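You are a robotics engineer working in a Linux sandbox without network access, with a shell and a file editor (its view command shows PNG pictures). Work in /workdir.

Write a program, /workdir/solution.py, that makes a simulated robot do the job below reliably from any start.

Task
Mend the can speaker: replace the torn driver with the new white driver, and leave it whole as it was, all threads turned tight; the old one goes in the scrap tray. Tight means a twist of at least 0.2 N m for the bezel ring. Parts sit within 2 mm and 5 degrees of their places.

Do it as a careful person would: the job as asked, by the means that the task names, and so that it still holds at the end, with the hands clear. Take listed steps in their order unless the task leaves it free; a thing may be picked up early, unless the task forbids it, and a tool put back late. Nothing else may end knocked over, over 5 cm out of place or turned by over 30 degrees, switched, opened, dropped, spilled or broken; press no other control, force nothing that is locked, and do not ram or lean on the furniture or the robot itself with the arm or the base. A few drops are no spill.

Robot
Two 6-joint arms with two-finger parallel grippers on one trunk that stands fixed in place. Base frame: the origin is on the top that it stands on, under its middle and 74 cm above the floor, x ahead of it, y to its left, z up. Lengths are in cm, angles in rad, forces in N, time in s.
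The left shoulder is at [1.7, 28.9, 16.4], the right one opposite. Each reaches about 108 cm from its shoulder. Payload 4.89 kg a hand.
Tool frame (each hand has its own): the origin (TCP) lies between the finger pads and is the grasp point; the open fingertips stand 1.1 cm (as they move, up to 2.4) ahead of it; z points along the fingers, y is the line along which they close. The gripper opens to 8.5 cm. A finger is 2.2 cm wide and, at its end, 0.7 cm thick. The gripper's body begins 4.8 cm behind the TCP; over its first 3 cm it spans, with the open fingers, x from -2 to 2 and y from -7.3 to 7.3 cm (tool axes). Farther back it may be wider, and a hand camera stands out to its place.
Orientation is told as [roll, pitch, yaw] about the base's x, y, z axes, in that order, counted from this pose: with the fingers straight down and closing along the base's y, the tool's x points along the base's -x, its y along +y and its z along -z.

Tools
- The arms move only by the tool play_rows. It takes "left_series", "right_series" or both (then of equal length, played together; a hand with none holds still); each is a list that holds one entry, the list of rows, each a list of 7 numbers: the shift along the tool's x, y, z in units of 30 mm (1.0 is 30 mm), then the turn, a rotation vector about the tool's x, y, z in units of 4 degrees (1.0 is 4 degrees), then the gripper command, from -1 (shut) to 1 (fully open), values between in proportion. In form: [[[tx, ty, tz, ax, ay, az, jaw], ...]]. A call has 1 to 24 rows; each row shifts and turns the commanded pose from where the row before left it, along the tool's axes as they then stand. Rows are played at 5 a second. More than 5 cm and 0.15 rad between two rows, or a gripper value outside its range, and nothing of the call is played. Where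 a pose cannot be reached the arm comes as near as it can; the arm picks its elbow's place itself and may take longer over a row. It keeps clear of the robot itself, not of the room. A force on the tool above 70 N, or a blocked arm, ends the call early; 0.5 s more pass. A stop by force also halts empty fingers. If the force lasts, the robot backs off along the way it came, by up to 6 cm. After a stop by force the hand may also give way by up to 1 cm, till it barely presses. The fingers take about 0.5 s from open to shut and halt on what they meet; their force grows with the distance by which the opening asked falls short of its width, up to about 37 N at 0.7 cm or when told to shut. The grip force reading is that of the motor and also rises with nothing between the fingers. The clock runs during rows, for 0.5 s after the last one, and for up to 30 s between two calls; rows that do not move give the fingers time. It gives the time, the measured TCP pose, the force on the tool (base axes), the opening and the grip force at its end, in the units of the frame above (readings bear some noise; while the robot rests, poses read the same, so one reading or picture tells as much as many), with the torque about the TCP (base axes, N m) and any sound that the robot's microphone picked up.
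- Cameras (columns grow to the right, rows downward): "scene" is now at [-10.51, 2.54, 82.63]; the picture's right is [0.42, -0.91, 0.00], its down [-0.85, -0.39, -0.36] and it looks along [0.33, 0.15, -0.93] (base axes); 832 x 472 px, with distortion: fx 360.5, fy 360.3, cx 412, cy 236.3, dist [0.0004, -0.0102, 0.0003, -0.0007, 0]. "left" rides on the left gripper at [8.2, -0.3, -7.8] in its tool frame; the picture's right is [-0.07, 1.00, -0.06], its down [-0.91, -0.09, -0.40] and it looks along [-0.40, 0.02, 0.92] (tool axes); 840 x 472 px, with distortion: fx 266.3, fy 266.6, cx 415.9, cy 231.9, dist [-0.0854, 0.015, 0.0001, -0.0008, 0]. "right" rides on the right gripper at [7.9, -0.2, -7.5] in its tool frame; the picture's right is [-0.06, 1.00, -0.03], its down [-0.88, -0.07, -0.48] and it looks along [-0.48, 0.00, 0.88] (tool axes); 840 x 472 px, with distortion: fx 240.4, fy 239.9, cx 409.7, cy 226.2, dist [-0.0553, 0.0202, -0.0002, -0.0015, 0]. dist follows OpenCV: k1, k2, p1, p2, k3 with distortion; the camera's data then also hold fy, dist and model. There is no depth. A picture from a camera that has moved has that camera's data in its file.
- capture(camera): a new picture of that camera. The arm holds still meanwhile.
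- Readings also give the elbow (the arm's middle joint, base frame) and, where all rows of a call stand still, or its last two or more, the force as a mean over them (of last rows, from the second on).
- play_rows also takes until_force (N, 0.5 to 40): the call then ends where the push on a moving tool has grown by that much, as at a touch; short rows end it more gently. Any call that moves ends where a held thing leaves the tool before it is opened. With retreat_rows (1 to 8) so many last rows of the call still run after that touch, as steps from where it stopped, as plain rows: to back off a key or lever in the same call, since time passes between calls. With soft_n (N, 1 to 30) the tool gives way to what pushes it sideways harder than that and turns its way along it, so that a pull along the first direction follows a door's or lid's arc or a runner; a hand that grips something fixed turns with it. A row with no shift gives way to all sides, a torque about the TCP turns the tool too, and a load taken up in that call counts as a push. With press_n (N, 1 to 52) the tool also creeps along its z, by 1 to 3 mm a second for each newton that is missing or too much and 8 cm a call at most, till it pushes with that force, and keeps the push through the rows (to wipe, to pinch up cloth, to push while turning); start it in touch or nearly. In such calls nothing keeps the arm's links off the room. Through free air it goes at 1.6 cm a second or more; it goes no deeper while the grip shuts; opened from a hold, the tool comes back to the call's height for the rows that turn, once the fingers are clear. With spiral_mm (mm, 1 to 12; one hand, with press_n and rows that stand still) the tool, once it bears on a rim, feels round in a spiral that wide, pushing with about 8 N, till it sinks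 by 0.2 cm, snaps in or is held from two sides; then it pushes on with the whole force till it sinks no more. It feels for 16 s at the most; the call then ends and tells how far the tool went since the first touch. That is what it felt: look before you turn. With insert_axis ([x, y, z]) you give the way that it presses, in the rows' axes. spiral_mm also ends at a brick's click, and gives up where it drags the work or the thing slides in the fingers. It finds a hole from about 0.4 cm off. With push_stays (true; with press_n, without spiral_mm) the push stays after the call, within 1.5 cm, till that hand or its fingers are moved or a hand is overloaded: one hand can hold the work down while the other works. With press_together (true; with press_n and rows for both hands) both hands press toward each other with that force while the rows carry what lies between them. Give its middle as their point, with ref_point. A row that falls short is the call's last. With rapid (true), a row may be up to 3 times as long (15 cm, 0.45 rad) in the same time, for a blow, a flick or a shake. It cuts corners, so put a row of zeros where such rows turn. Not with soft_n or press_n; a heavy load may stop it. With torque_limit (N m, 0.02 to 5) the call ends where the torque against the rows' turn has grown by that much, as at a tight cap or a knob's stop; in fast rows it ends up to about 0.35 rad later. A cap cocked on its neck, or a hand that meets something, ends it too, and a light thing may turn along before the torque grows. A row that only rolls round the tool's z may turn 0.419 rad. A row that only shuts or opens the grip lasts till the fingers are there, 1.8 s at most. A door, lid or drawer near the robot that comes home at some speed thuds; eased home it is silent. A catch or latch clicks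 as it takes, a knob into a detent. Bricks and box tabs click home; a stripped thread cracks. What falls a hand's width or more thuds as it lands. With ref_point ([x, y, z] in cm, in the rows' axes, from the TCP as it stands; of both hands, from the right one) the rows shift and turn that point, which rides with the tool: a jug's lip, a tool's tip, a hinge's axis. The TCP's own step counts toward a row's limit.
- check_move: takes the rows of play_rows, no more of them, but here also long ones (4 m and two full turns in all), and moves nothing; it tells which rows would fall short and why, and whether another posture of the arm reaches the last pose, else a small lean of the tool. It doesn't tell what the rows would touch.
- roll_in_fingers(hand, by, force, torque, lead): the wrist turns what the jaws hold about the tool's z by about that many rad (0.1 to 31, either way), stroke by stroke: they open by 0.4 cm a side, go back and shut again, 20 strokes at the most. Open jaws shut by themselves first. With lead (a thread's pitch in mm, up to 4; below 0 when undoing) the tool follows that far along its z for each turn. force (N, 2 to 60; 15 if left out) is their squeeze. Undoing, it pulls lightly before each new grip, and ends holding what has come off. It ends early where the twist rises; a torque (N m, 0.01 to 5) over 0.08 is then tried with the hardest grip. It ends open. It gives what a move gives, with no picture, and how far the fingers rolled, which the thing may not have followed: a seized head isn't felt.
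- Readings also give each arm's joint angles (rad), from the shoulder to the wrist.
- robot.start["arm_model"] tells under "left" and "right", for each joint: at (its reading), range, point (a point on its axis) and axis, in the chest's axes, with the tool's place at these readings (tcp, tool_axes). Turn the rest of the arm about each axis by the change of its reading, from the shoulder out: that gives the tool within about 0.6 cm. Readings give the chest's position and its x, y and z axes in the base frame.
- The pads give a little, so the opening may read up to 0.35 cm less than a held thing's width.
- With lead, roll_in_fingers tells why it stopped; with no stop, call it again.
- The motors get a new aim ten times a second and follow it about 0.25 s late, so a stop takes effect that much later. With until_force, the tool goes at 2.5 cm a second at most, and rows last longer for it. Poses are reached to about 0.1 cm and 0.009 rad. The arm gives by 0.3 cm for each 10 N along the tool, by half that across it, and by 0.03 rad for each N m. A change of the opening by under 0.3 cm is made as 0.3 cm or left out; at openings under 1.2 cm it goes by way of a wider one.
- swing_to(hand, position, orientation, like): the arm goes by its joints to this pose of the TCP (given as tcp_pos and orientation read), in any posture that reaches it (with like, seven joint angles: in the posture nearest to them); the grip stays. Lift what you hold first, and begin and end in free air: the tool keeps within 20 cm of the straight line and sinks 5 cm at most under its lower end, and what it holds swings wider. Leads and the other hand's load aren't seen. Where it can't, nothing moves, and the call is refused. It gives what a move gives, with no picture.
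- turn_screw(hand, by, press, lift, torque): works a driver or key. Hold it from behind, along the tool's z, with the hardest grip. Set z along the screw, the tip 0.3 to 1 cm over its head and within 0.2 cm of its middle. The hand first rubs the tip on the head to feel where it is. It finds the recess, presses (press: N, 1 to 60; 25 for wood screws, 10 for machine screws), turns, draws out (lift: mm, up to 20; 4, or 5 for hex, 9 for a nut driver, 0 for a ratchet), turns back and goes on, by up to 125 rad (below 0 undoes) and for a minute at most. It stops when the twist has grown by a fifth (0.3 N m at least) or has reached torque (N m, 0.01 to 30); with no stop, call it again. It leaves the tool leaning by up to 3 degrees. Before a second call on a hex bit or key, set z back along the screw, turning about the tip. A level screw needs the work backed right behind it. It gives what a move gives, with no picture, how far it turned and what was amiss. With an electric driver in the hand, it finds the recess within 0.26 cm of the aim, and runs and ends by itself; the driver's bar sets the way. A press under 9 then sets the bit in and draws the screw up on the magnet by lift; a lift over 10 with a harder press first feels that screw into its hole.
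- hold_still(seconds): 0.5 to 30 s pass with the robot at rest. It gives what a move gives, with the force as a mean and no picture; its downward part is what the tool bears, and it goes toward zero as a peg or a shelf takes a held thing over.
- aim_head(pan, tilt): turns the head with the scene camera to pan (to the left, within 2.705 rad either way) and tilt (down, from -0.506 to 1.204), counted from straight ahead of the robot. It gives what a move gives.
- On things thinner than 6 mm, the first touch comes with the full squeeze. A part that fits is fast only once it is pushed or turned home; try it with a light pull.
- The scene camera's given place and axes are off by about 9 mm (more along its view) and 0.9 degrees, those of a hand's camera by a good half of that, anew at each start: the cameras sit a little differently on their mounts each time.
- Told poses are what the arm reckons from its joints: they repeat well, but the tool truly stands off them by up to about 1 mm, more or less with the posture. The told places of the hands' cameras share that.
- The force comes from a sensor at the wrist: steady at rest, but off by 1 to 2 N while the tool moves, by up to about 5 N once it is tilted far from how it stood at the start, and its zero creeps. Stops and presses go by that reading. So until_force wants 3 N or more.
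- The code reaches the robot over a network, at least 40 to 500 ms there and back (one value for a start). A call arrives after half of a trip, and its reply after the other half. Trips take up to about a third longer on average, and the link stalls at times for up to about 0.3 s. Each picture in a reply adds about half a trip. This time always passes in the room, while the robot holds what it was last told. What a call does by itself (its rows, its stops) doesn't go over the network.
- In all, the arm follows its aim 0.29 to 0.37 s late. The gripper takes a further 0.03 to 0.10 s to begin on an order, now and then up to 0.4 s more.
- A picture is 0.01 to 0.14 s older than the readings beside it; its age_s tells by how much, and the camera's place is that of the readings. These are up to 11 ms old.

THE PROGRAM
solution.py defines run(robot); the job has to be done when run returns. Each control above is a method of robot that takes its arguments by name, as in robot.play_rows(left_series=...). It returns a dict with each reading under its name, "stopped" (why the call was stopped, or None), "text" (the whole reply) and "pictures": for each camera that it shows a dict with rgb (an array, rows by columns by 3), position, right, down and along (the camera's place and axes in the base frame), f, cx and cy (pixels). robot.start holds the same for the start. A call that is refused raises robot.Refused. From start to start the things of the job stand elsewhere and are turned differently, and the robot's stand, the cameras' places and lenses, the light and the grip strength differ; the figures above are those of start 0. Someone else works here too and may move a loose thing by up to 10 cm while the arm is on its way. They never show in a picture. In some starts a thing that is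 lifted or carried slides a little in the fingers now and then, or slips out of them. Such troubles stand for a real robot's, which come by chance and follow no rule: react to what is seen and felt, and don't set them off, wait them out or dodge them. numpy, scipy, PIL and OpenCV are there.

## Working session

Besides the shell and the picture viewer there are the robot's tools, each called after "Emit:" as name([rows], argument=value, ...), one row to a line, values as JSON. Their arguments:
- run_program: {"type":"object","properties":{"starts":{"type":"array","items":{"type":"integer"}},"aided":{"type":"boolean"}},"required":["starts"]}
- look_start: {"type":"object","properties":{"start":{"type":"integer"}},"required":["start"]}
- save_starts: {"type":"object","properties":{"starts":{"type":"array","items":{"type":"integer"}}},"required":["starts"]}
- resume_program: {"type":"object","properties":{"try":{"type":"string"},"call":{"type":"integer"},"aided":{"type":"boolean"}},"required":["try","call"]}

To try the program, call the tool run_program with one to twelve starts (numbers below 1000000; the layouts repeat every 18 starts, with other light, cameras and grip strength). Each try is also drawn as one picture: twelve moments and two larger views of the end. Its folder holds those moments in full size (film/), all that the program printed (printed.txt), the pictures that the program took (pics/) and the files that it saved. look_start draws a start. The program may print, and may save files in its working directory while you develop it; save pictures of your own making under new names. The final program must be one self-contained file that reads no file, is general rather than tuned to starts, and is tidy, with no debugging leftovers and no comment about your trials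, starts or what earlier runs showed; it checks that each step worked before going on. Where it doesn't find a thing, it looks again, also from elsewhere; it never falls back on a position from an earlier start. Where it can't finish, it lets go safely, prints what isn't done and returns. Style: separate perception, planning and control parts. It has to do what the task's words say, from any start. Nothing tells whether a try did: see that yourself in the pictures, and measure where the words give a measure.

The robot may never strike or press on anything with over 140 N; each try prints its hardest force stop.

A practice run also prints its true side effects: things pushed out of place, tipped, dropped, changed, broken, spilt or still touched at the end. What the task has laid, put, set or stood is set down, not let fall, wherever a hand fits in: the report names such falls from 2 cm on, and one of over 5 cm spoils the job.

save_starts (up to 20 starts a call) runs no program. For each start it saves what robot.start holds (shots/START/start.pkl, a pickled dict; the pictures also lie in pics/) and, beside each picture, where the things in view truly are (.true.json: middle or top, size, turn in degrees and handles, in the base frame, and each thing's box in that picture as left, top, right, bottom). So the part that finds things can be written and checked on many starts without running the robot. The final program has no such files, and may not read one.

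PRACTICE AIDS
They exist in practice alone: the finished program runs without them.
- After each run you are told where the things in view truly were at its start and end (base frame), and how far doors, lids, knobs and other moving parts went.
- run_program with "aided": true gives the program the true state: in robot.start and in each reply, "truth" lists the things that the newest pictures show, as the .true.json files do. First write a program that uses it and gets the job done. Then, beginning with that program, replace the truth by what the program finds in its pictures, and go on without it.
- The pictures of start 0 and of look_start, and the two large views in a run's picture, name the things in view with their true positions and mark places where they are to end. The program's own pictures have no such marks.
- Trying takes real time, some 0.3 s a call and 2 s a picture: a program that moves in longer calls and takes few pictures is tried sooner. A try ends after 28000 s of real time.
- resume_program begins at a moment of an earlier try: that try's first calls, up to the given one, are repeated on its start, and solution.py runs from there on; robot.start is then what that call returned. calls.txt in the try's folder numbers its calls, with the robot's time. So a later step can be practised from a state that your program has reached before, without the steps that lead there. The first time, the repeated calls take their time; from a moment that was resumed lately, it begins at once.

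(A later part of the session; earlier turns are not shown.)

View /workdir/tmp/o.png

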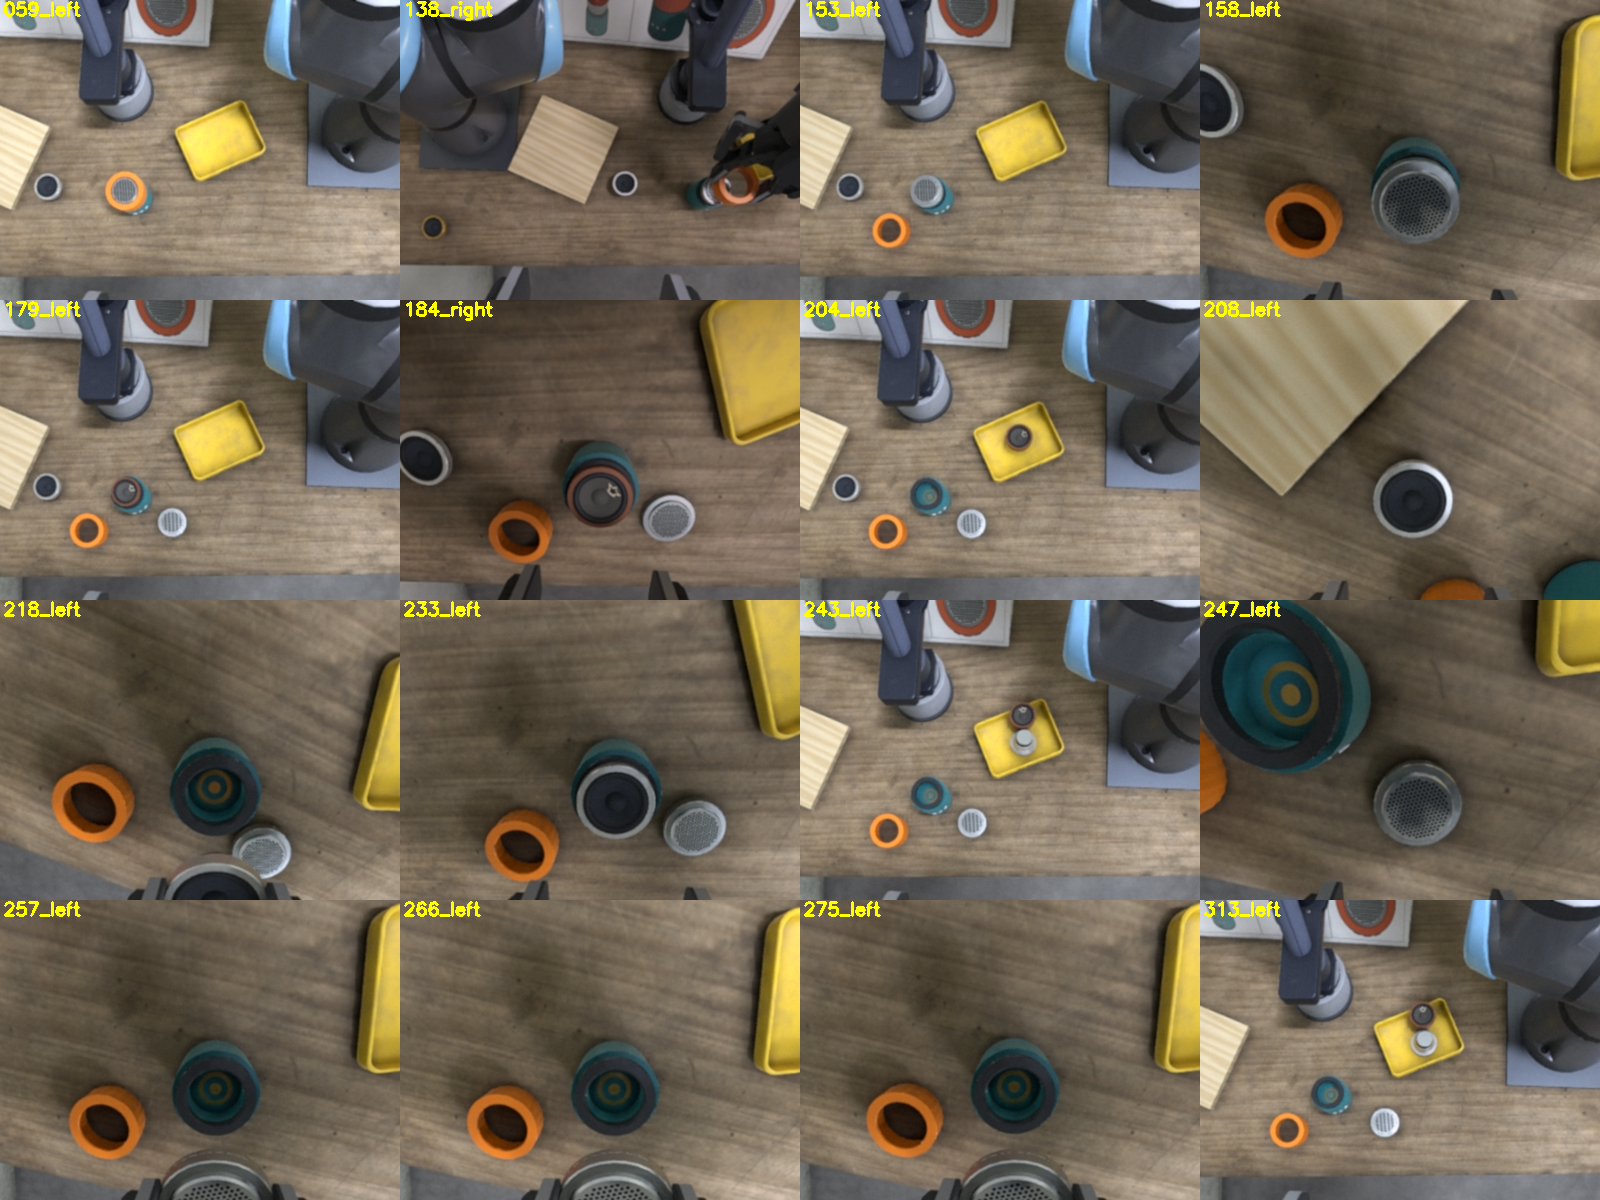

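```bash
cd /workdir && cp solution.py tmp/solution_053.py && cp -r src tmp/src_053 && cat src/dev_probe.py && cat src/5_control.py && ./build.sh probe
```

```text
def run(robot):
    print({k: v for k, v in robot.start.items() if k.startswith('left_') or k == 'stopped'})
    print(robot.start['text'][:300])
    r = robot.capture(camera='left')
    print([(t['name'], t.get('centre'), t.get('tilt')) for t in r.get('truth') or [] if 'ring' in t['name']])
# ======================================================================================
# Control
# ======================================================================================

FLUSH, SLID, CAN_LIFT, RING_PULL = 0.13, 0.22, 1.7, 1.5
SEAT_SEARCH = ((0, 0), (0, 0), (0.14, 0), (-0.14, 0), (0, 0.14), (0, -0.14))


class Rig:
    """The robot's motions, touch and cameras."""

    def __init__(self, robot):
        self.robot = robot
        self.readings = dict(robot.start)
        self.asked_opening = {side: min(self.opening(side), FULL_OPENING) for side in SIDES}

    def frame(self, side):
        turn = Rotation.from_euler("xyz", self.readings[f"{side}_orientation"]).as_matrix()
        return np.array(self.readings[f"{side}_tcp_pos"], float), turn @ FINGERS_DOWN

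    def pose(self, side):
        point, axes = self.frame(side)
        pose = np.r_[point, np.arctan2(-axes[0, 1], axes[1, 1]), np.arctan2(axes[2, 0], -axes[2, 2])]
        return unwound(side, pose[None])[0]

    def opening(self, side):
        return float(self.readings[f"{side}_gripper_width"])

    def is_squeezing(self, side):
        return self.opening(side) > self.asked_opening[side] + 1.5

    def jaw(self, side):
        return 2 * self.asked_opening[side] / FULL_OPENING - 1

    def force(self, side):
        return np.array(self.readings[f"{side}_force"], float)

    def twist(self, side):
        return float(self.readings[f"{side}_moment"][2])

    def picture(self, camera):
        return self.robot.capture(camera=camera)["pictures"][camera]

    def aim_head(self, pan, tilt):
        self.readings.update(self.robot.aim_head(pan=pan, tilt=tilt))

    def play(self, side, rows, **limits):
        """Plays the rows; tells why they were stopped, or None."""
        for some in np.array_split(np.array(rows), (len(rows) + 23) // 24):
            try:
                reply = self.robot.play_rows(**{f"{side}_series": [some.tolist()]}, **limits)
            except self.robot.Refused as refusal:
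                raise Failure(f"a move was refused ({refusal})") from refusal
            self.readings.update(reply)
            if reply["stopped"]:
                return reply["stopped"]
        return None

    def rows_through(self, side, poses, start=None):
        """One row for each pose, counted from the start pose or else from where the hand is."""
        point, axes = self.frame(side) if start is None else (start[:3], tool_axes(start))
        rows = []
        for pose, next_axes in zip(poses, tool_axes(np.array(poses))):
            turn = Rotation.from_matrix(axes.T @ next_axes).as_rotvec()
            parts = 1 + int(np.linalg.norm(turn) / 0.145)
            rows += parts * [[*(pose[:3] - point) @ axes / (3 * parts), *turn / (4 * DEG * parts), self.jaw(side)]]
            point, axes = pose[:3], next_axes
        return rows

    def follow(self, side, way, step=3.0, **limits):
        """Goes along straight legs, by the given step a row, and pauses at their corners."""
        poses = []
        for a, b in zip(way, way[1:]):
            count = int(max(np.linalg.norm(b[:3] - a[:3]) / step, np.linalg.norm(b[3:] - a[3:]) / 0.13)) + 1
            poses += poses[-1:] + list(np.linspace(a, b, count + 1)[1:])
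        return self.play(side, self.rows_through(side, poses), **limits)

    def move(self, side, way, step=3.0, **limits):
        """Goes from where the hand is through the given poses, and has to arrive."""
        way = unwound(side, np.array([self.pose(side), *way]))
        stopped = self.follow(side, way, step, **limits)
        if stopped or pose_distance(self.pose(side), way[-1]) > 1.5:
            raise Blocked(side, pose_ahead(way, self.pose(side)), stopped or "it fell short")

    def settle(self, side, pose):
        for _ in range(3):
            if np.linalg.norm(self.pose(side)[:3] - pose[:3]) > 0.04:
                self.move(side, [pose])

    def rise(self, side, height, step=1.0):
        self.move(side, [shifted(self.pose(side), height * UP)], step)

    def touch(self, side, depth):
        """Sinks gently until the hand bears on something; tells its height there, or -inf."""
        start = self.pose(side)
        if not self.follow(side, [start, shifted(start, -depth * UP)], 0.18, until_force=3.5):
            return -np.inf
        self.rise(side, -0.2)
        return self.pose(side)[2]

    def grip(self, side, opening):
        """Drives the jaws toward the opening; tells the opening that they reach."""
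        if abs(opening - self.asked_opening[side]) > 0.15:
            self.asked_opening[side] = opening
            self.play(side, [[0, 0, 0, 0, 0, 0, self.jaw(side)]])
        return self.opening(side)


1936 solution.py
```

Emit:
resume_program(try="053_start3016", call=202, aided=true)

```text
start 3016: the program ran to its end; ended at 338 s after 1 calls; force stops 0; side effects: none; picture: runs/055_start3016/film.png
truly, at the start (base frame, cm): can speaker middle [19.1, 3.4, 2.4], turned 121.0 degrees; white driver middle [17.8, -11.3, 0.8], turned 12.0 degrees; domed grille middle [19.1, 3.4, 6.4], turned 121.0 degrees; bezel ring middle [19.1, 3.4, 5.8], turned 121.0 degrees; scrap top [9.0, 17.3, -0.1], turned 116.0 degrees
truly, at the end (base frame, cm): can speaker middle [19.1, 3.4, 2.4], turned 121.0 degrees; white driver middle [19.1, 3.4, 4.7], turned 12.0 degrees; domed grille middle [23.0, 10.0, 0.2], turned 121.0 degrees; bezel ring middle [25.0, -3.9, 0.7], turned 127.0 degrees; torn driver middle [8.8, 17.4, 1.2], turned 122.0 degrees; scrap top [9.0, 17.4, -0.1], turned 116.0 degrees; scrap tray middle [9.0, 17.4, 0.5], turned 116.0 degrees; spares board middle [11.3, -23.1, 0.0], turned 69.0 degrees; leaflet middle [-18.7, -4.5, 12.1], turned 87.0 degrees
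{'stopped': None, 'left_tcp_pos': [19.21, 3.38, 10.8], 'left_orientation': [-0.002, 0.007, -0.007], 'left_force': [-0.2, 0.1, -0.2], 'left_mean force': [-0.36, 0.19, -0.2], 'left_moment': [-0.02, -0.04, 0.0], 'left_gripper_width': 3.91, 'left_grip_force': 0.0, 'left_joint angles': [0.902, -0.061, 0.0, 2.283, 2.218, 1.564, 0.895], 'left_elbow': [3.8, 43.6, 58.79]}
t: 338.2
left_tcp_pos: [19.21, 3.38, 10.8]
left_orientation: [-0.002, 0.007, -0.007]
left_force: [-0.2, 0.1, -0.2]
left_mean force: [-0.36, 0.19, -0.2]
left_moment: [-0.02, -0.04, 0.0]
left_gripper_width: 3.91
left_grip_force: 0.0
left_joint angles: [0.902, -0.061, 0.0, 2.283, 2.218, 1.564, 0.895]
l
[('bezel ring', [25.0, -3.9, 0.7], 0)]
```

Emit:
resume_program(try="053_start3016", call=203, aided=true)

```text
start 3016: the program ran to its end; ended at 342 s after 1 calls; force stops 0; side effects: cs driver is still touched; picture: runs/056_start3016/film.png
truly, at the start (base frame, cm): can speaker middle [19.1, 3.4, 2.4], turned 121.0 degrees; white driver middle [17.8, -11.3, 0.8], turned 12.0 degrees; domed grille middle [19.1, 3.4, 6.4], turned 121.0 degrees; bezel ring middle [19.1, 3.4, 5.8], turned 121.0 degrees; scrap top [9.0, 17.3, -0.1], turned 116.0 degrees
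truly, at the end (base frame, cm): can speaker middle [19.1, 3.4, 2.4], turned 121.0 degrees; white driver middle [19.1, 3.4, 4.7], turned 12.0 degrees; domed grille middle [23.0, 10.0, 0.2], turned 121.0 degrees; bezel ring middle [25.0, -3.9, 0.7], turned 127.0 degrees; torn driver middle [8.8, 17.4, 1.2], turned 122.0 degrees; scrap top [9.0, 17.4, -0.1], turned 116.0 degrees; scrap tray middle [9.0, 17.4, 0.5], turned 116.0 degrees; spares board middle [11.3, -23.1, 0.0], turned 69.0 degrees; leaflet middle [-18.7, -4.5, 12.1], turned 87.0 degrees
{'stopped': "stopped in row 17 (left hand): the force on the tool changed by as much as was asked; the commanded pose now lies on the row's line, as far along as the tool got", 'left_tcp_pos': [19.16, 3.36, 8.08], 'left_orientation': [-0.002, 0.007, -0.007], 'left_force': [-0.4, 0.3, -0.7], 'left_moment': [-0.05, -0.07, 0.0], 'left_gripper_width': 4.29, 'left_grip_force': 20.8, 'left_joint angles': [0.904, -0.005, 0.0, 2.321, 2.313, 1.564, 0.897], 'left_elbow': [5.29, 41.81, 58.9]}
t: 342.3
left_tcp_pos: [19.16, 3.36, 8.08]
left_orientation: [-0.002, 0.007, -0.007]
left_force: [-0.4, 0.3, -0.7]
left_moment: [-0.05, -0.07, 0.0]
left_gripper_width: 4.29
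left_grip_force: 20.8
left_joint angles: [0.904, -0.005, 0.0, 2.321, 2.313, 1.564, 0.897]
left_elbow: [5.29, 41.81, 58.9]
right
[('bezel ring', [25.0, -3.9, 0.7], 0)]
```

Emit:
resume_program(try="053_start3016", call=204, aided=true)

```text
start 3016: the program ran to its end; ended at 343 s after 1 calls; force stops 0; side effects: cs driver is still touched; picture: runs/057_start3016/film.png
truly, at the start (base frame, cm): can speaker middle [19.1, 3.4, 2.4], turned 121.0 degrees; white driver middle [17.8, -11.3, 0.8], turned 12.0 degrees; domed grille middle [19.1, 3.4, 6.4], turned 121.0 degrees; bezel ring middle [19.1, 3.4, 5.8], turned 121.0 degrees; scrap top [9.0, 17.3, -0.1], turned 116.0 degrees
truly, at the end (base frame, cm): can speaker middle [19.1, 3.4, 2.4], turned 121.0 degrees; white driver middle [19.1, 3.4, 4.7], turned 12.0 degrees; domed grille middle [23.0, 10.0, 0.2], turned 121.0 degrees; bezel ring middle [25.0, -3.9, 0.7], turned 127.0 degrees; torn driver middle [8.8, 17.4, 1.2], turned 122.0 degrees; scrap top [9.0, 17.4, -0.1], turned 116.0 degrees; scrap tray middle [9.0, 17.4, 0.5], turned 116.0 degrees; spares board middle [11.3, -23.1, 0.0], turned 69.0 degrees; leaflet middle [-18.7, -4.5, 12.1], turned 87.0 degrees
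{'stopped': None, 'left_tcp_pos': [19.17, 3.32, 8.09], 'left_orientation': [0.003, 0.007, -0.007], 'left_force': [-0.9, 1.6, 6.0], 'left_moment': [-0.18, -0.03, -0.01], 'left_gripper_width': 4.29, 'left_grip_force': 20.9, 'left_joint angles': [0.906, -0.003, 0.0, 2.318, 2.307, 1.567, 0.899], 'left_elbow': [5.39, 41.71, 58.9]}
t: 343.2
left_tcp_pos: [19.17, 3.32, 8.09]
left_orientation: [0.003, 0.007, -0.007]
left_force: [-0.9, 1.6, 6.0]
left_moment: [-0.18, -0.03, -0.01]
left_gripper_width: 4.29
left_grip_force: 20.9
left_joint angles: [0.906, -0.003, 0.0, 2.318, 2.307, 1.567, 0.899]
left_elbow: [5.39, 41.71, 58.9]
right
[('bezel ring', [25.0, -3.9, 0.7], 0)]
```

Emit:
resume_program(try="053_start3016", call=205, aided=true)

```text
start 3016: the program ran to its end; ended at 345 s after 1 calls; force stops 0; side effects: cs driver is still touched; picture: runs/058_start3016/film.png
truly, at the start (base frame, cm): can speaker middle [19.1, 3.4, 2.4], turned 121.0 degrees; white driver middle [17.8, -11.3, 0.8], turned 12.0 degrees; domed grille middle [19.1, 3.4, 6.4], turned 121.0 degrees; bezel ring middle [19.1, 3.4, 5.8], turned 121.0 degrees; scrap top [9.0, 17.3, -0.1], turned 116.0 degrees
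truly, at the end (base frame, cm): can speaker middle [19.1, 3.4, 2.4], turned 121.0 degrees; white driver middle [19.1, 3.4, 7.0], turned 12.0 degrees; domed grille middle [23.0, 10.0, 0.2], turned 121.0 degrees; bezel ring middle [25.0, -3.9, 0.7], turned 127.0 degrees; torn driver middle [8.8, 17.4, 1.2], turned 122.0 degrees; scrap top [9.0, 17.4, -0.1], turned 116.0 degrees; scrap tray middle [9.0, 17.4, 0.5], turned 116.0 degrees; spares board middle [11.3, -23.1, 0.0], turned 69.0 degrees; leaflet middle [-18.7, -4.5, 12.1], turned 87.0 degrees
{'stopped': None, 'left_tcp_pos': [19.15, 3.33, 10.41], 'left_orientation': [0.007, 0.007, -0.007], 'left_force': [-0.4, 0.2, -1.0], 'left_moment': [-0.04, -0.08, -0.02], 'left_gripper_width': 4.29, 'left_grip_force': 20.9, 'left_joint angles': [0.908, -0.049, 0.0, 2.283, 2.224, 1.569, 0.901], 'left_elbow': [4.19, 43.21, 58.9]}
t: 344.4
left_tcp_pos: [19.15, 3.33, 10.41]
left_orientation: [0.007, 0.007, -0.007]
left_force: [-0.4, 0.2, -1.0]
left_moment: [-0.04, -0.08, -0.02]
left_gripper_width: 4.29
left_grip_force: 20.9
left_joint angles: [0.908, -0.049, 0.0, 2.283, 2.224, 1.569, 0.901]
left_elbow: [4.19, 43.21, 58.9]
rig
[('bezel ring', [25.0, -3.9, 0.7], 0)]
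```

```bash
cd /workdir && cat src/0_head.py src/2_things.py
```

```text
"""Mend the can speaker: swap its torn driver for the white one.

Lengths are in cm, angles in rad, forces in N and torques in N m.  A hand's pose is the array
[x, y, z, yaw, tilt] of its TCP: the fingers always close along a level line, and a positive tilt
leans the hand toward the yaw direction with its camera on the upper side.
"""
from collections import Counter
from contextlib import suppress
from dataclasses import dataclass, field, replace
from functools import cache, partial, reduce
from itertools import product

import cv2
import numpy as np
from scipy.optimize import least_squares
from scipy.spatial.transform import Rotation

SIDES = ("left", "right")
OTHER = {"left": "right", "right": "left"}
UP = np.array([0.0, 0.0, 1.0])
DEG = np.pi / 180


class Failure(Exception):
    """A step did not work."""


class Missed(Failure):
    """A thing is not as it was thought to be."""

    def __init__(self, thing, complaint):
        super().__init__(f"the {thing.name} {complaint}")
        self.thing = thing


class Blocked(Failure):
    """A hand could not get to this pose."""

    def __init__(self, side, pose, reason):
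        super().__init__(f"the {side} hand was held up ({reason})")
        self.side, self.pose = side, pose


# ======================================================================================
# Models of the things.  A thing's place is the array [x, y, z, yaw, scale] of its foot.
# ======================================================================================

TILTS = tuple(np.array([0, 12, -12, 24, -24, 35, -35, 50]) * DEG)


@dataclass(frozen=True)
class Rim:
    """A circular edge with more of a colour cue inside than outside (less, if weight < 0).

    It shows at the height `near` where the wall faces the camera and at `far` elsewhere;
    NaN stands for a side on which it does not show.
    """
    radius: float
    near: float
    far: float
    cue: str
    weight: float = 1.0


@dataclass(frozen=True, eq=False)
class Round:
    """An upright round part, at scale 1."""
    name: str
    radius: float
    height: float
    rims: tuple
    seat: float = 0.0          # height of its foot in the whole speaker
    grip_height: float = 0.0   # where the pads press on it
    tip_height: float = 0.0    # how far down the fingertips may reach
    grip_radius: float = 0.0   # its radius where the pads press, if that is not its widest
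    tilts: tuple = TILTS       # those that the hand may have as it sets the part down
    turn: float = 0.0          # by how much more the hand is tilted as it takes the part up
    headroom: float = 3.4      # how far the hand has to rise from its grip to be clear
    colourless: bool = False   # whether its rim is white or grey
    bore: float = 3.85         # opening at which both fingertips land on its top
    proud: float = 0.0         # how far above its seat it rests when it is only laid on
    slide: float = 1.2         # how far it can slide in the fingers and still be held
    lean: float = 0.0

    def edges(self, places, eye, count):
        outward = heading(np.linspace(0, 2 * np.pi, count, endpoint=False))
        foot, scale = places[:, None, :3], places[:, None, 4:]
        facing = ((eye - places[:, :3]) @ outward.T)[..., None] / scale
        for rim in self.rims:
            height = np.where(facing > rim.radius, rim.near, rim.far)
            yield foot + scale * (rim.radius * outward + height * UP), outward, rim.cue, rim.weight

    def solid(self, place):
        return Cylinder(place[:3], self.radius * place[4], self.height * place[4])


class Lying(Round):
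    """A driver on its side.  Its place is under the middle of its flange, and it faces toward its yaw."""

    def edges(self, places, eye, count):
        foot, yaw, scale = places[:, None, :3], places[:, None, 3], places[:, None, 4:]
        axis, across = np.sin(self.lean) * heading(yaw) + np.cos(self.lean) * UP, heading(yaw + np.pi / 2)
        angles = np.linspace(0, 2 * np.pi, count, endpoint=False)[:, None]
        outward = np.cos(angles) * across + np.sin(angles) * np.cross(axis, across)
        face = foot + scale * (self.grip_height * UP + 0.28 * axis)
        face[dot(eye - face, axis) < 0.2 * np.linalg.norm(eye - face, axis=-1)] = np.nan
        for rim in self.rims:
            yield face + scale * rim.radius * outward, outward, rim.cue, rim.weight

    def solid(self, place):
        return super().solid(shifted(place, -0.5 * heading(place[3])))


@dataclass(frozen=True, eq=False)
class Panel:
    """A rectangular face whose middle is at the given height; it may lean up toward its yaw."""
    name: str
    length: float
    width: float
    height: float
    cue: str
    lean: float = 0.0
    spots: tuple = ()          # round prints on it: (along, across, radius, cue)
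    wall: float = 0.0          # how far its sides reach down from the face

    @property
    def radius(self):
        return np.hypot(self.length, self.width) / 2

    def axes(self, yaw):
        along = np.cos(self.lean) * heading(yaw) + np.sin(self.lean) * UP
        return along, heading(yaw + np.pi / 2)

    def edges(self, places, eye, count):
        along, across = self.axes(places[:, None, 3])
        foot, scale = places[:, None, :3], places[:, None, 4:]
        spread = np.linspace(-0.42, 0.42, count // 4)[:, None]
        borders = ((along, self.length, across * self.width), (across, self.width, along * self.length))
        for (outward, depth, side), sign in product(borders, (-1, 1)):
            points = foot + scale * (self.height * UP + sign * outward * depth / 2 + spread * side)
            points[..., 2] -= self.wall * (dot(eye - points, sign * outward) > 0)
            yield points, sign * outward, self.cue, 1.0
        angles = np.linspace(0, 2 * np.pi, count // 4, endpoint=False)[:, None]
        outward = np.cos(angles) * along + np.sin(angles) * across
        for up, aside, radius, cue in self.spots:
            yield foot + scale * (self.height * UP + up * along + aside * across + radius * outward), outward, cue, 1.0

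    def solid(self, place):
        along, across = self.axes(place[3])
        normal = np.cross(along, across)
        half = np.array([self.length, self.width, 2 * self.height]) * place[4] / 2
        return Box(place[:3] + half[2] * (UP - normal), half, np.c_[along, across, normal])


def driver(name, cue):
    return Round(name, 2.18, 2.6, seat=3.9, grip_height=2.3, tip_height=1.95, rims=(Rim(1.82, 2.58, 2.58, cue, -1.0),))


def on_its_side(part):
    return Lying(part.name, part.radius, 4.2, part.rims, grip_height=2.1, headroom=4.4, lean=63 * DEG)


def on_its_face(part):
    return replace(part, grip_radius=1.28, tip_height=1.7, rims=(
        Rim(2.18, 0.1, 0.8, "any"), Rim(1.2, 2.58, 2.58, "any"), Rim(1.25, 1.7, np.nan, part.rims[0].cue, -2.0)))


WHITE_DRIVER = replace(driver("white driver", "white"), colourless=True)
TORN_DRIVER = driver("torn driver", "red")
BRASS_DRIVER = driver("brass driver", "light")
TOPPLED = {TORN_DRIVER: (on_its_side(TORN_DRIVER), on_its_face(TORN_DRIVER)),
           WHITE_DRIVER: (replace(on_its_side(WHITE_DRIVER), turn=63 * DEG),
                          replace(on_its_face(WHITE_DRIVER), turn=-90 * DEG, tilts=(55 * DEG, 61 * DEG, 67 * DEG)))}
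GRILLE = Round(
    "grille", 2.39, 1.3, seat=6.2, grip_height=0.5, tip_height=0.15, tilts=TILTS[:3], colourless=True, bore=0.0,
    rims=(Rim(2.38, 0.93, 0.93, "any"), Rim(1.8, 1.28, 1.28, "any", 0.4), Rim(1.57, 1.3, 1.3, "light", -0.3)))
HOLE_COUNT, HOLE_PITCH, HOLE_HEIGHT = 199, 0.222, 1.37
RING = Round(
    "bezel ring", 2.79, 2.4, seat=5.1, grip_height=1.6, tip_height=0.3, tilts=TILTS[:-1], proud=0.36, slide=2.35,
    rims=(Rim(2.74, 0.0, 2.4, "orange"), Rim(1.93, 2.4, np.nan, "orange", -1.0)))
CAN = Round(
    "can", 2.75, 5.7, grip_height=4.0, tip_height=1.0, headroom=6.2, slide=2.35,
    rims=(Rim(2.75, 0.0, np.nan, "teal"),))
CAN_FOOT = replace(CAN, grip_height=2.2, tip_height=0.6, headroom=8.2)
CAN_NECK = Rim(2.42, 5.05, np.nan, "teal", -1.0)
CAN_BORE = Rim(1.78, 5.65, 5.05, "teal")
RING_LIP = Rim(1.93, np.nan, 7.5, "orange", -1.0)
TRAY = Panel("scrap tray", 12.0, 9.8, 1.9, "yellow", wall=1.9)
TRAY_FLOOR = 0.4
BOARD = Panel("spares board", 17.0, 17.0, 0.9, "light")
LEAFLET = Panel("leaflet", 28.6, 40.5, 12.8, "white", lean=60 * DEG, spots=(
    (-8.2, -13.4, 4.9, "orange"), (-6.7, 12.8, 2.0, "orange"), (-10.0, -0.5, 2.9, "teal"),
    (3.2, 13.2, 3.8, "teal"), (1.8, -0.2, 2.3, "teal"), (1.6, -13.2, 2.2, "teal")))


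def can_with(parts):
    """The can with the given parts stacked on it, as one shape."""
    rims = (*CAN.rims, RING_LIP if RING in parts else CAN_NECK)
    if not parts:
        return replace(CAN, rims=(*rims, CAN_BORE))
    top = parts[-1]
    raised = (replace(rim, near=rim.near + top.seat, far=rim.far + top.seat) for rim in top.rims)
    return replace(CAN, height=top.seat + top.height, rims=(*rims, *raised))


SPEAKER = can_with([TORN_DRIVER, GRILLE, RING])
MENDED = [WHITE_DRIVER, GRILLE, RING]
PARTS = (RING, TORN_DRIVER, WHITE_DRIVER, GRILLE)
LOOSE_THINGS = (TRAY, BOARD, CAN, *PARTS, BRASS_DRIVER)
TIGHT = 0.2
THREAD_TURN, THREAD_LEAD = 640 * DEG, 0.2 / (2 * np.pi)


@dataclass
class World:
    """What is known about the things.

    `stack` lists the parts on the can; one that also has a place of its own is not properly seated.
    `toppled` gives the shapes of parts that are not upright, `last_seen` the last places of things that went missing.
    `clutter` are solids at places where something may stand, until the next look over the table.
    `snags` are the occasions on which a hand was held up by something that the model lacks.
    """
    table: float = 0.0
    scale: float = 1.03
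    front_edge: tuple = (np.inf, 0.0)
    places: dict = field(default_factory=dict)
    stack: list = field(default_factory=lambda: [TORN_DRIVER, GRILLE, RING])
    toppled: dict = field(default_factory=dict)
    last_seen: dict = field(default_factory=dict)
    clutter: list = field(default_factory=list)
    snags: list = field(default_factory=list)

    def shape(self, thing):
        return can_with(self.stack) if thing is CAN else self.toppled.get(thing, thing)

    def seat(self, part):
        return shifted(self.places[CAN], part.seat * self.scale * UP)

    def place(self, thing):
        return self.places[thing] if thing in self.places else self.seat(thing)

    def remove(self, part):
        self.places.pop(part, None)
        self.toppled.pop(part, None)
        self.stack = [other for other in self.stack if other is not part]

    def lose_track_of(self, thing):
        if thing in self.places:
            self.last_seen[thing] = self.places[thing]
            self.clutter.append(self.shape(thing).solid(self.places[thing]))
            self.remove(thing)

    def note(self, thing, shape, place):
        """Takes in where and in what shape a thing was found; pictures do not tell how the can is turned."""
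        if thing is CAN:
            place[3] = self.last_seen.get(CAN, place)[3]
        self.places[thing] = place
        if shape is not thing:
            self.toppled[thing] = shape
        if place[2] > self.table + CAN.height / 2:
            self.stack.append(thing)

    def resize(self, table, scale):
        """Takes over better figures for the table's height and the size of the speaker's parts."""
        for thing, place in self.places.items():
            place[2] += table - self.table
            place[4] = scale if isinstance(thing, Round) else place[4]
        self.table, self.scale = table, scale

    def solids(self, without=()):
        return self.clutter + [self.shape(thing).solid(place) for thing, place in self.places.items()
                               if thing not in (*without, *self.stack)]

    def edge_distance(self, points):
        """How far the points are from the table's front edge; negative beyond it."""
        return self.front_edge[0] + self.front_edge[1] * points[..., 1] - points[..., 0]

    def support(self, place, among=(CAN, TRAY, BOARD)):
        """The thing that a foot at this place stands on, or None for the table."""
        for thing in among:
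            if thing in self.places:
                point = np.r_[place[:2], self.places[thing][2] + 0.3]
                if thing.solid(self.places[thing]).distance(point) < 0.8:
                    return thing
        return None

    def standing(self, spot):
        """The place of a part that stands at this spot, on the table or on what lies there."""
        rise = {None: 0.0, TRAY: TRAY_FLOOR, BOARD: BOARD.height}[self.support(spot, (TRAY, BOARD))]
        return np.array([spot[0], spot[1], self.table + rise, 0.0, self.scale])

    def moved(self, thing, place):
        """The world with the thing upright at the given place."""
        toppled = {part: shape for part, shape in self.toppled.items() if part is not thing}
        return replace(self, places={**self.places, thing: place}, toppled=toppled)
```

```bash
cd /workdir && cat src/3_see.py
```

```text
# ======================================================================================
# Perception
# ======================================================================================

LIKELY, AGREED, CERTAIN, UNMISTAKABLE = 0.35, 0.57, 0.6, 0.66


def colour_cues(rgb):
    """Maps that rise by about one or more across the edge of a thing of that colour."""
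    red, green, blue = cv2.split(np.log(rgb + 8))
    light = (red + green + blue) / 3
    redness = np.log(np.maximum(rgb[..., 0] - rgb[..., 1], 0) + 10)
    return {"orange": np.minimum(red - green, green - blue) / 0.5 + redness,
            "red": redness / 0.5,
            "teal": (np.minimum(green, blue) - red) / 0.4,
            "yellow": (green - blue - np.abs(red - green)) / 0.4,
            "light": light / 0.4,
            "white": (2 * blue - light) / 0.5,
            "any": cv2.GaussianBlur(cv2.merge([light, 3 * (red - green), 3 * (green - blue)]), (0, 0), 1.0) / 0.06}


class View:
    """A picture with its camera; `fix` is the mount's error as a turn and a shift in camera axes."""

    def __init__(self, picture, fix=np.zeros(6)):
        self.lens = picture
        self.rgb = cv2.GaussianBlur(np.asarray(picture["rgb"], np.float32), (0, 0), 0.6)
        self.cues = colour_cues(self.rgb)
        told_axes = np.array([picture["right"], picture["down"], picture["along"]], float).T
        self.axes = told_axes @ Rotation.from_rotvec(fix[:3]).as_matrix()
        self.eye = np.array(picture["position"], float) + told_axes @ fix[3:]

    def project(self, points):
        x, y, depth = np.moveaxis(((points - self.eye) @ self.axes).astype(np.float32), -1, 0)
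        depth = np.where(depth > 0.35 * np.hypot(x, y), depth, np.float32(np.nan))
        x, y = x / depth, y / depth
        k1, k2, p1, p2, k3 = map(float, self.lens.get("dist", np.zeros(5)))
        r2 = x * x + y * y
        stretch = 1 + r2 * (k1 + r2 * (k2 + r2 * k3)) + 2 * (p1 * y + p2 * x)
        return (self.lens["cx"] + self.lens["f"] * (x * stretch + p2 * r2),
                self.lens["cy"] + self.lens.get("fy", self.lens["f"]) * (y * stretch + p1 * r2))

    def sample(self, image, points):
        """The image's values at the points; NaN where they are out of the picture."""
        columns, rows = (np.nan_to_num(pixels, nan=-9).astype(np.float32) for pixels in self.project(points))
        return cv2.remap(image, columns, rows, cv2.INTER_LINEAR, borderValue=(np.nan,) * 3)

    def change(self, image, points, step):
        return self.sample(image, points - step) - self.sample(image, points + step)

    def contrast(self, cue, points, step):
        """From -1 to 1: how the cue falls across an edge, or for "any" how edge-like the picture is there."""
        across = self.change(self.cues[cue], points, step)
        if cue != "any":
            return np.tanh(across)
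        along = self.change(self.cues[cue], points, np.cross(UP, step))
        return (dot(across, across) - dot(along, along)) / (dot(across, across) + dot(along, along) + 1)

    def likeness(self, shape, places, reach):
        """For each place, how well the colours on both sides of the shape's edges agree: up to 1."""
        total = weights = 0
        for points, outward, cue, weight in shape.edges(places, self.eye, 32):
            total += weight * np.nan_to_num(self.contrast(cue, points, reach * outward)).mean(axis=1)
            weights += abs(weight) * np.isfinite(points[..., 2]).mean(axis=1)
        return total / np.maximum(weights, 1e-6)

    def stain(self, shape, place):
        """How much yellower than under any lamp the rim of a white or grey shape would be at this place."""
        if isinstance(shape, Panel) or not shape.colourless:
            return 0.0
        points, outward, _, _ = next(shape.edges(place[None], self.eye, 40))
        rim = points + place[4] * (0.92 * shape.radius - shape.rims[0].radius) * outward
        red, _, blue = np.nan_to_num(self.sample(self.rgb, rim))[0].T + 8
        return max(np.median(np.log(red / blue)) - 0.27, 0.0)


def lattice(spread, step):
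    """All combinations of whole steps within plus or minus the spread."""
    counts = np.floor(np.asarray(spread) / step + 1e-6)
    axes = [np.arange(-count, count + 1) for count in counts]
    return np.stack(np.meshgrid(*axes, indexing="ij"), axis=-1).reshape(-1, len(counts)) * step


def scan(view, shape, guess, spread, reach):
    """Likeness of the shape on a lattice of places round the guess."""
    step = reach * np.array([1, 1, 1, 1 / shape.radius, 0.5 / shape.radius])
    places = guess + lattice(spread, step)
    chunks = np.array_split(places, 1 + len(places) // 1000)
    return places, np.concatenate([view.likeness(shape, chunk, reach) for chunk in chunks])


def peaks(places, scores, count):
    """The best few places that lie well apart."""
    for _ in range(count):
        best = places[np.argmax(scores)]
        yield best
        scores = np.where(distance(places, best) < 3, -np.inf, scores)


def match(view, shape, guess, spread, reach):
    places, scores = scan(view, shape, guess, spread, reach)
    return places[np.argmax(scores)], scores.max()


def edge_offsets(view, shape, place, window):
    """Points of the shape's sharp edges, their outward directions and how far out each edge shows."""
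    steps = np.linspace(-window, window, 41)
    pixel = 0.7 * np.linalg.norm(place[:3] + shape.height * UP - view.eye) / view.lens["f"]
    found = []
    for points, outward, cue, weight in shape.edges(place[None], view.eye, 120):
        probes, step = points[0][:, None] + steps[:, None] * outward[:, None], pixel * outward[:, None]
        agrees = 0 if cue == "any" else np.tanh(3 * weight * view.change(view.cues[cue], probes, step))
        strength = np.nan_to_num(np.linalg.norm(view.change(view.rgb, probes, step), axis=-1) * (1 + agrees))
        best = strength.argmax(axis=1)
        clear = (strength.max(axis=1) > 12) & (best > 0) & (best < len(steps) - 1)
        found.append((points[0][clear], outward[clear], steps[best[clear]]))
    return [np.concatenate(column) for column in zip(*found)]


def pinpoint(view, shape, place, free_height=False):
    """Fits a round shape to the sharp edges near it."""
    for window in (0.3, 0.18, 0.12):
        points, outward, offsets = edge_offsets(view, shape, place, window)
        rays = points - view.eye
        slopes = np.c_[outward[:, :2], -free_height * dot(outward, rays) / rays[:, 2]]
        shift = np.zeros(3)
        for tolerance in np.geomspace(window, 0.025, 8):
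            weights = 1 / (1 + ((offsets - slopes @ shift) / tolerance) ** 2)
            shift = np.linalg.solve(slopes.T * weights @ slopes + 0.01 * np.eye(3), slopes.T * weights @ offsets)
        place = shifted(place, shift)
    return place


def centre_on_holes(view, place):
    """The grille's place by the middle of the holes in its face, provided that they all show."""
    points = place[:3] + place[4] * (HOLE_HEIGHT * UP + lattice([2.2, 2.2, 0], 0.02)).reshape(221, 221, 3)
    light = cv2.GaussianBlur(np.nan_to_num(view.sample(view.cues["light"], points)), (0, 0), 1.5)
    depth = np.min([np.roll(light, step, (0, 1)) + np.roll(light, -step, (0, 1)) - 2 * light
                    for step in np.array([[5, 0], [4, 4], [0, 5], [4, -4]])], axis=0)
    holes = points[(depth == cv2.dilate(depth, np.ones((9, 9)))) & (depth > 0.3 * np.percentile(depth, 99))]
    neighbours = np.sum(np.abs(distance(holes[:, None], holes) / place[4] - HOLE_PITCH) < 0.06, axis=1)
    holes = holes[(neighbours >= 3) & (distance(holes, place) < 2.0 * place[4])]
    return np.r_[holes.mean(axis=0)[:2], place[2:]] if abs(len(holes) - HOLE_COUNT) < 10 else place


def look(view, shape, place, spread=1.0, free_height=False):
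    """A round shape's exact place if it shows near the given one, else None."""
    place, score = match(view, shape, place, [spread, spread, spread * free_height, 0, 0], 0.16)
    if score < LIKELY:
        return None
    place = pinpoint(view, shape, place, free_height)
    return centre_on_holes(view, place) if shape is GRILLE else place


def screens(world, thing):
    """The solids behind which the thing may be hidden."""
    return [*MAST, *world.solids(without=(thing, TRAY, BOARD))]


def is_hidden(view, places, solids):
    """For each place, whether a solid stands on it or close before it in the line of sight."""
    rays = view.eye - places[..., :3]
    probes = places[..., :3] + np.multiply.outer([0.5, 2.0, 4.0, 6.0], rays / rays[..., 2:])
    return sum((solid.distance(probes).min(axis=0) < 0.5 for solid in solids), np.zeros(places.shape[:-1])) > 0


def find(views, shape, guess, spread, least_score, solids=()):
    """Searches an area, except where the solids hide it, and blends the views that show the shape."""
    flat = isinstance(shape, Panel)
    coarse, fine = (1.2, 0.45) if flat else (0.3, 0.2)
    nearby = [2.4, 2.4, 0, flat * 1.4 / shape.radius, 0.07 if flat else 0.1]
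    best_score, best_fits = least_score, None
    for view in views:
        places, scores = scan(view, shape, guess, spread, coarse)
        likely = scores > 0.3 * least_score
        scores[likely] *= ~is_hidden(view, places[likely], solids)
        for peak in peaks(places, scores, 1 if flat else 5):
            fits = []
            for other in views:
                place, score = match(other, shape, peak, nearby, fine)
                fits.append((place, score * ~is_hidden(other, place[None], solids)[0] - 2 * other.stain(shape, place)))
            if max(score for _, score in fits) > best_score:
                best_score, best_fits = max(score for _, score in fits), fits
    if best_fits is None:
        return None
    return np.mean([place for place, score in best_fits if score > 0.75 * best_score], axis=0)


def find_leaflet(overview, views, table):
    """The leaflet stands facing the work, beyond it or behind the mast; the views show only parts of it."""
    for x, yaw in ((38.0, 0.0), (-20.0, np.pi)):
        place = find([overview], LEAFLET, np.array([x, 0, table, yaw, 1]), [15, 25, 0, 0.6, 0], 0.25)
        if place is not None:
            for reach in (0.7, 0.3):
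                places = place + lattice([5, 5, 0, 2, 2], 1) * reach * [1, 1, 0, 0.04, 0.04]
                place = places[np.argmax(sum(view.likeness(LEAFLET, places, reach) for view in views))]
            return place
    return None


def find_front_edge(views, world):
    """The table's front edge as [x at y = 0, slope]: the clearest line beyond all that stands on it."""
    lines = np.array([35.0, 0.0]) + lattice([25, 0.4], np.array([0.5, 0.02]))
    for thing, place in world.places.items():
        lines = lines[lines @ [1, place[1]] > min(place[0] + 0.6 * thing.radius, 55)]
    ys = np.linspace(-35, 35, 60)
    points = np.stack(np.broadcast_arrays(lines[:, :1] + lines[:, 1:] * ys, ys, world.table), axis=-1)
    contrast = 0
    for view in views:
        before, beyond = (np.log(view.sample(view.rgb, points + [step, 0, 0]) + 8) for step in (-1.5, 1.5))
        change = np.nan_to_num(before - beyond)
        tint = change - 0.75 * change.mean(axis=-1, keepdims=True)
        contrast += np.linalg.norm(np.median(tint, axis=1), axis=-1)
    return lines[np.argmax(contrast)]


def search_area(world, thing):
    """A first guess and how far to search round it: near where the thing was last, or else all over the table."""
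    middle, spread = (world.last_seen[thing][:2], (15, 15)) if thing in world.last_seen else ((16, 0), (25, 45))
    return np.r_[middle, world.table + 0.3, 0, world.scale], spread


def find_on_table(views, world, thing):
    shape, (guess, spread) = world.shape(thing), search_area(world, thing)
    if isinstance(shape, Panel):
        return find(views, shape, np.r_[guess[:2], world.table, 0, 1], [*spread, 0, np.pi / 2, 0], CERTAIN)
    place = find(views, shape, guess, [*spread, 0, 0, 0.07], CERTAIN, screens(world, thing))
    return None if place is None else world.standing(place)


def odd_spots(views, world, part):
    """Places where something unknown of a part's size stands out from the ground, the most distinct first."""
    points = np.array([16, 0, world.table]) + lattice([26, 46, 0], 0.5).reshape(105, 185, 3)
    layers = []
    for view in views:
        colours = np.log(view.sample(view.rgb, points + 1.2 * UP) + 8)
        change = colours - cv2.medianBlur(np.uint8(45 * np.nan_to_num(colours)), 21) / 45
        oddness = np.minimum(np.linalg.norm(change - 0.7 * change.mean(axis=-1, keepdims=True), axis=-1) / 0.45, 1)
        oddness[view.sample(view.cues["yellow"], points + 1.2 * UP) > 1.5] = 0
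        hidden = is_hidden(view, points, [*ARM_FEET, *screens(world, part)])
        layers.append(np.ma.array(oddness, mask=np.isnan(oddness) | hidden))
    oddness = np.ma.median(np.ma.stack(layers), axis=0).filled(0)
    blobs = cv2.GaussianBlur(oddness, (0, 0), 2.0) - 0.7 * cv2.GaussianBlur(oddness, (0, 0), 5.0)
    blobs *= (blobs == cv2.dilate(blobs, np.ones((5, 5)))) & (world.edge_distance(points) > 0)
    return [world.standing(spot) for spot in peaks(points.reshape(-1, 3), blobs.ravel(), 20)]


def agreed_match(views, shape, place, spread):
    """The place near the given one that fits best in three views at once, and its score."""
    steps = np.array([1, 1, 1, 0.6, 1])
    for reach, step, extent in ((0.3, 0.36, spread), (0.2, 0.12, np.minimum(spread, 0.48 * steps))):
        places = place + lattice(extent, step * steps)
        scores = np.array([view.likeness(shape, places, reach) for view in views])
        best = np.argmax(np.sort(scores, axis=0)[-3:].sum(axis=0))
        place = places[best]
    scores = scores[:, best] - [2 * view.stain(shape, place) for view in views]
    return place, np.sort(scores)[-3:].sum() / 3


def identify(views, world, part, spots, least_score):
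    """The shape and place of the part if it stands or lies at one of the spots; no place if it does not show."""
    best, solids = (part, None), screens(world, part)
    for spot in spots:
        showing = [view for view in views if not is_hidden(view, spot, solids)] or views
        for shape in (part, *TOPPLED.get(part, ())):
            place, score = agreed_match(showing, shape, spot, [2.9, 2.9, 0, np.pi * bool(shape.lean), 0])
            if score > least_score and all(solid.distance(shape.solid(place).foot + UP) > 0.4 for solid in solids):
                best, least_score = (shape, place), score
    return best


def find_on_can(views, world, part):
    place, score = agreed_match(views, part, world.seat(part), [2.4, 2.4, 1.1, 0, 0])
    return place if score > CERTAIN else None


def find_in_tray(views, world):
    """Where something lies in the tray, whichever way up; None if the tray is empty."""
    tray = TRAY.solid(world.places[TRAY])
    points = tray.centre + lattice([*tray.half[:2] - 1.3, 0], 0.25) @ tray.axes.T
    hues = [np.nan_to_num(view.sample(view.cues["yellow"], points[None]))[0] for view in views]
    covered = np.all([hue < 0.4 * np.percentile(hues, 80) for hue in hues], axis=0)
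    return world.standing(points[covered].mean(axis=0)) if covered.mean() > 0.03 else None


def is_in_place(views, world, thing):
    """Whether the thing still shows where it was seen or left last."""
    if thing not in world.places:
        return False
    reach, least = (0.45, CERTAIN) if isinstance(thing, Panel) else (0.2, LIKELY)
    return any(match(view, shape, world.places[thing], [0.6, 0.6, 0, 0, 0], reach)[1] > least
               for view in views for shape in {thing, world.shape(thing)})


def sighting(view, shape, place):
    """What solve_mounts needs to know of one picture of the whole speaker; None if it does not show."""
    place = look(view, shape, place, 2.9, free_height=True)
    if place is None:
        return None
    return view.eye, view.axes, ((place[:3] - view.eye) / place[4] + shape.height * UP) @ view.axes


def solve_mounts(sightings, top, scale):
    """The hand cameras' mount errors, with the speaker's top and scale, from each hand's sightings.

    A sighting is the camera's told place and axes and the top as seen in these axes at scale 1.
    """
    def misfit(unknown):
        hands = unknown[4:].reshape(2, 3, 3)
        terms = [(hands / np.array([[0.008], [0.5], [0.06]])).ravel()]
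        for side, (turn, shift, arm_error) in zip(SIDES, hands):
            for eye, axes, seen in sightings[side]:
                error = ((unknown[:3] + arm_error - eye) @ axes - shift) @ Rotation.from_rotvec(turn).as_matrix()
                error -= unknown[3] * seen
                depth_error = seen * (error @ seen) / (seen @ seen)
                terms.append((error - 0.75 * depth_error) / (0.002 * np.linalg.norm(seen)))
        return np.concatenate(terms)

    result = least_squares(misfit, np.r_[top, scale, np.zeros(18)], loss="soft_l1")
    if min(map(len, sightings.values())) < 4 or np.sum(np.abs(result.fun) > 10) > 3:
        raise Failure("the pictures of the speaker do not agree")
    return dict(zip(SIDES, result.x[4:].reshape(2, 9)[:, :6])), result.x[:3], result.x[3]
```

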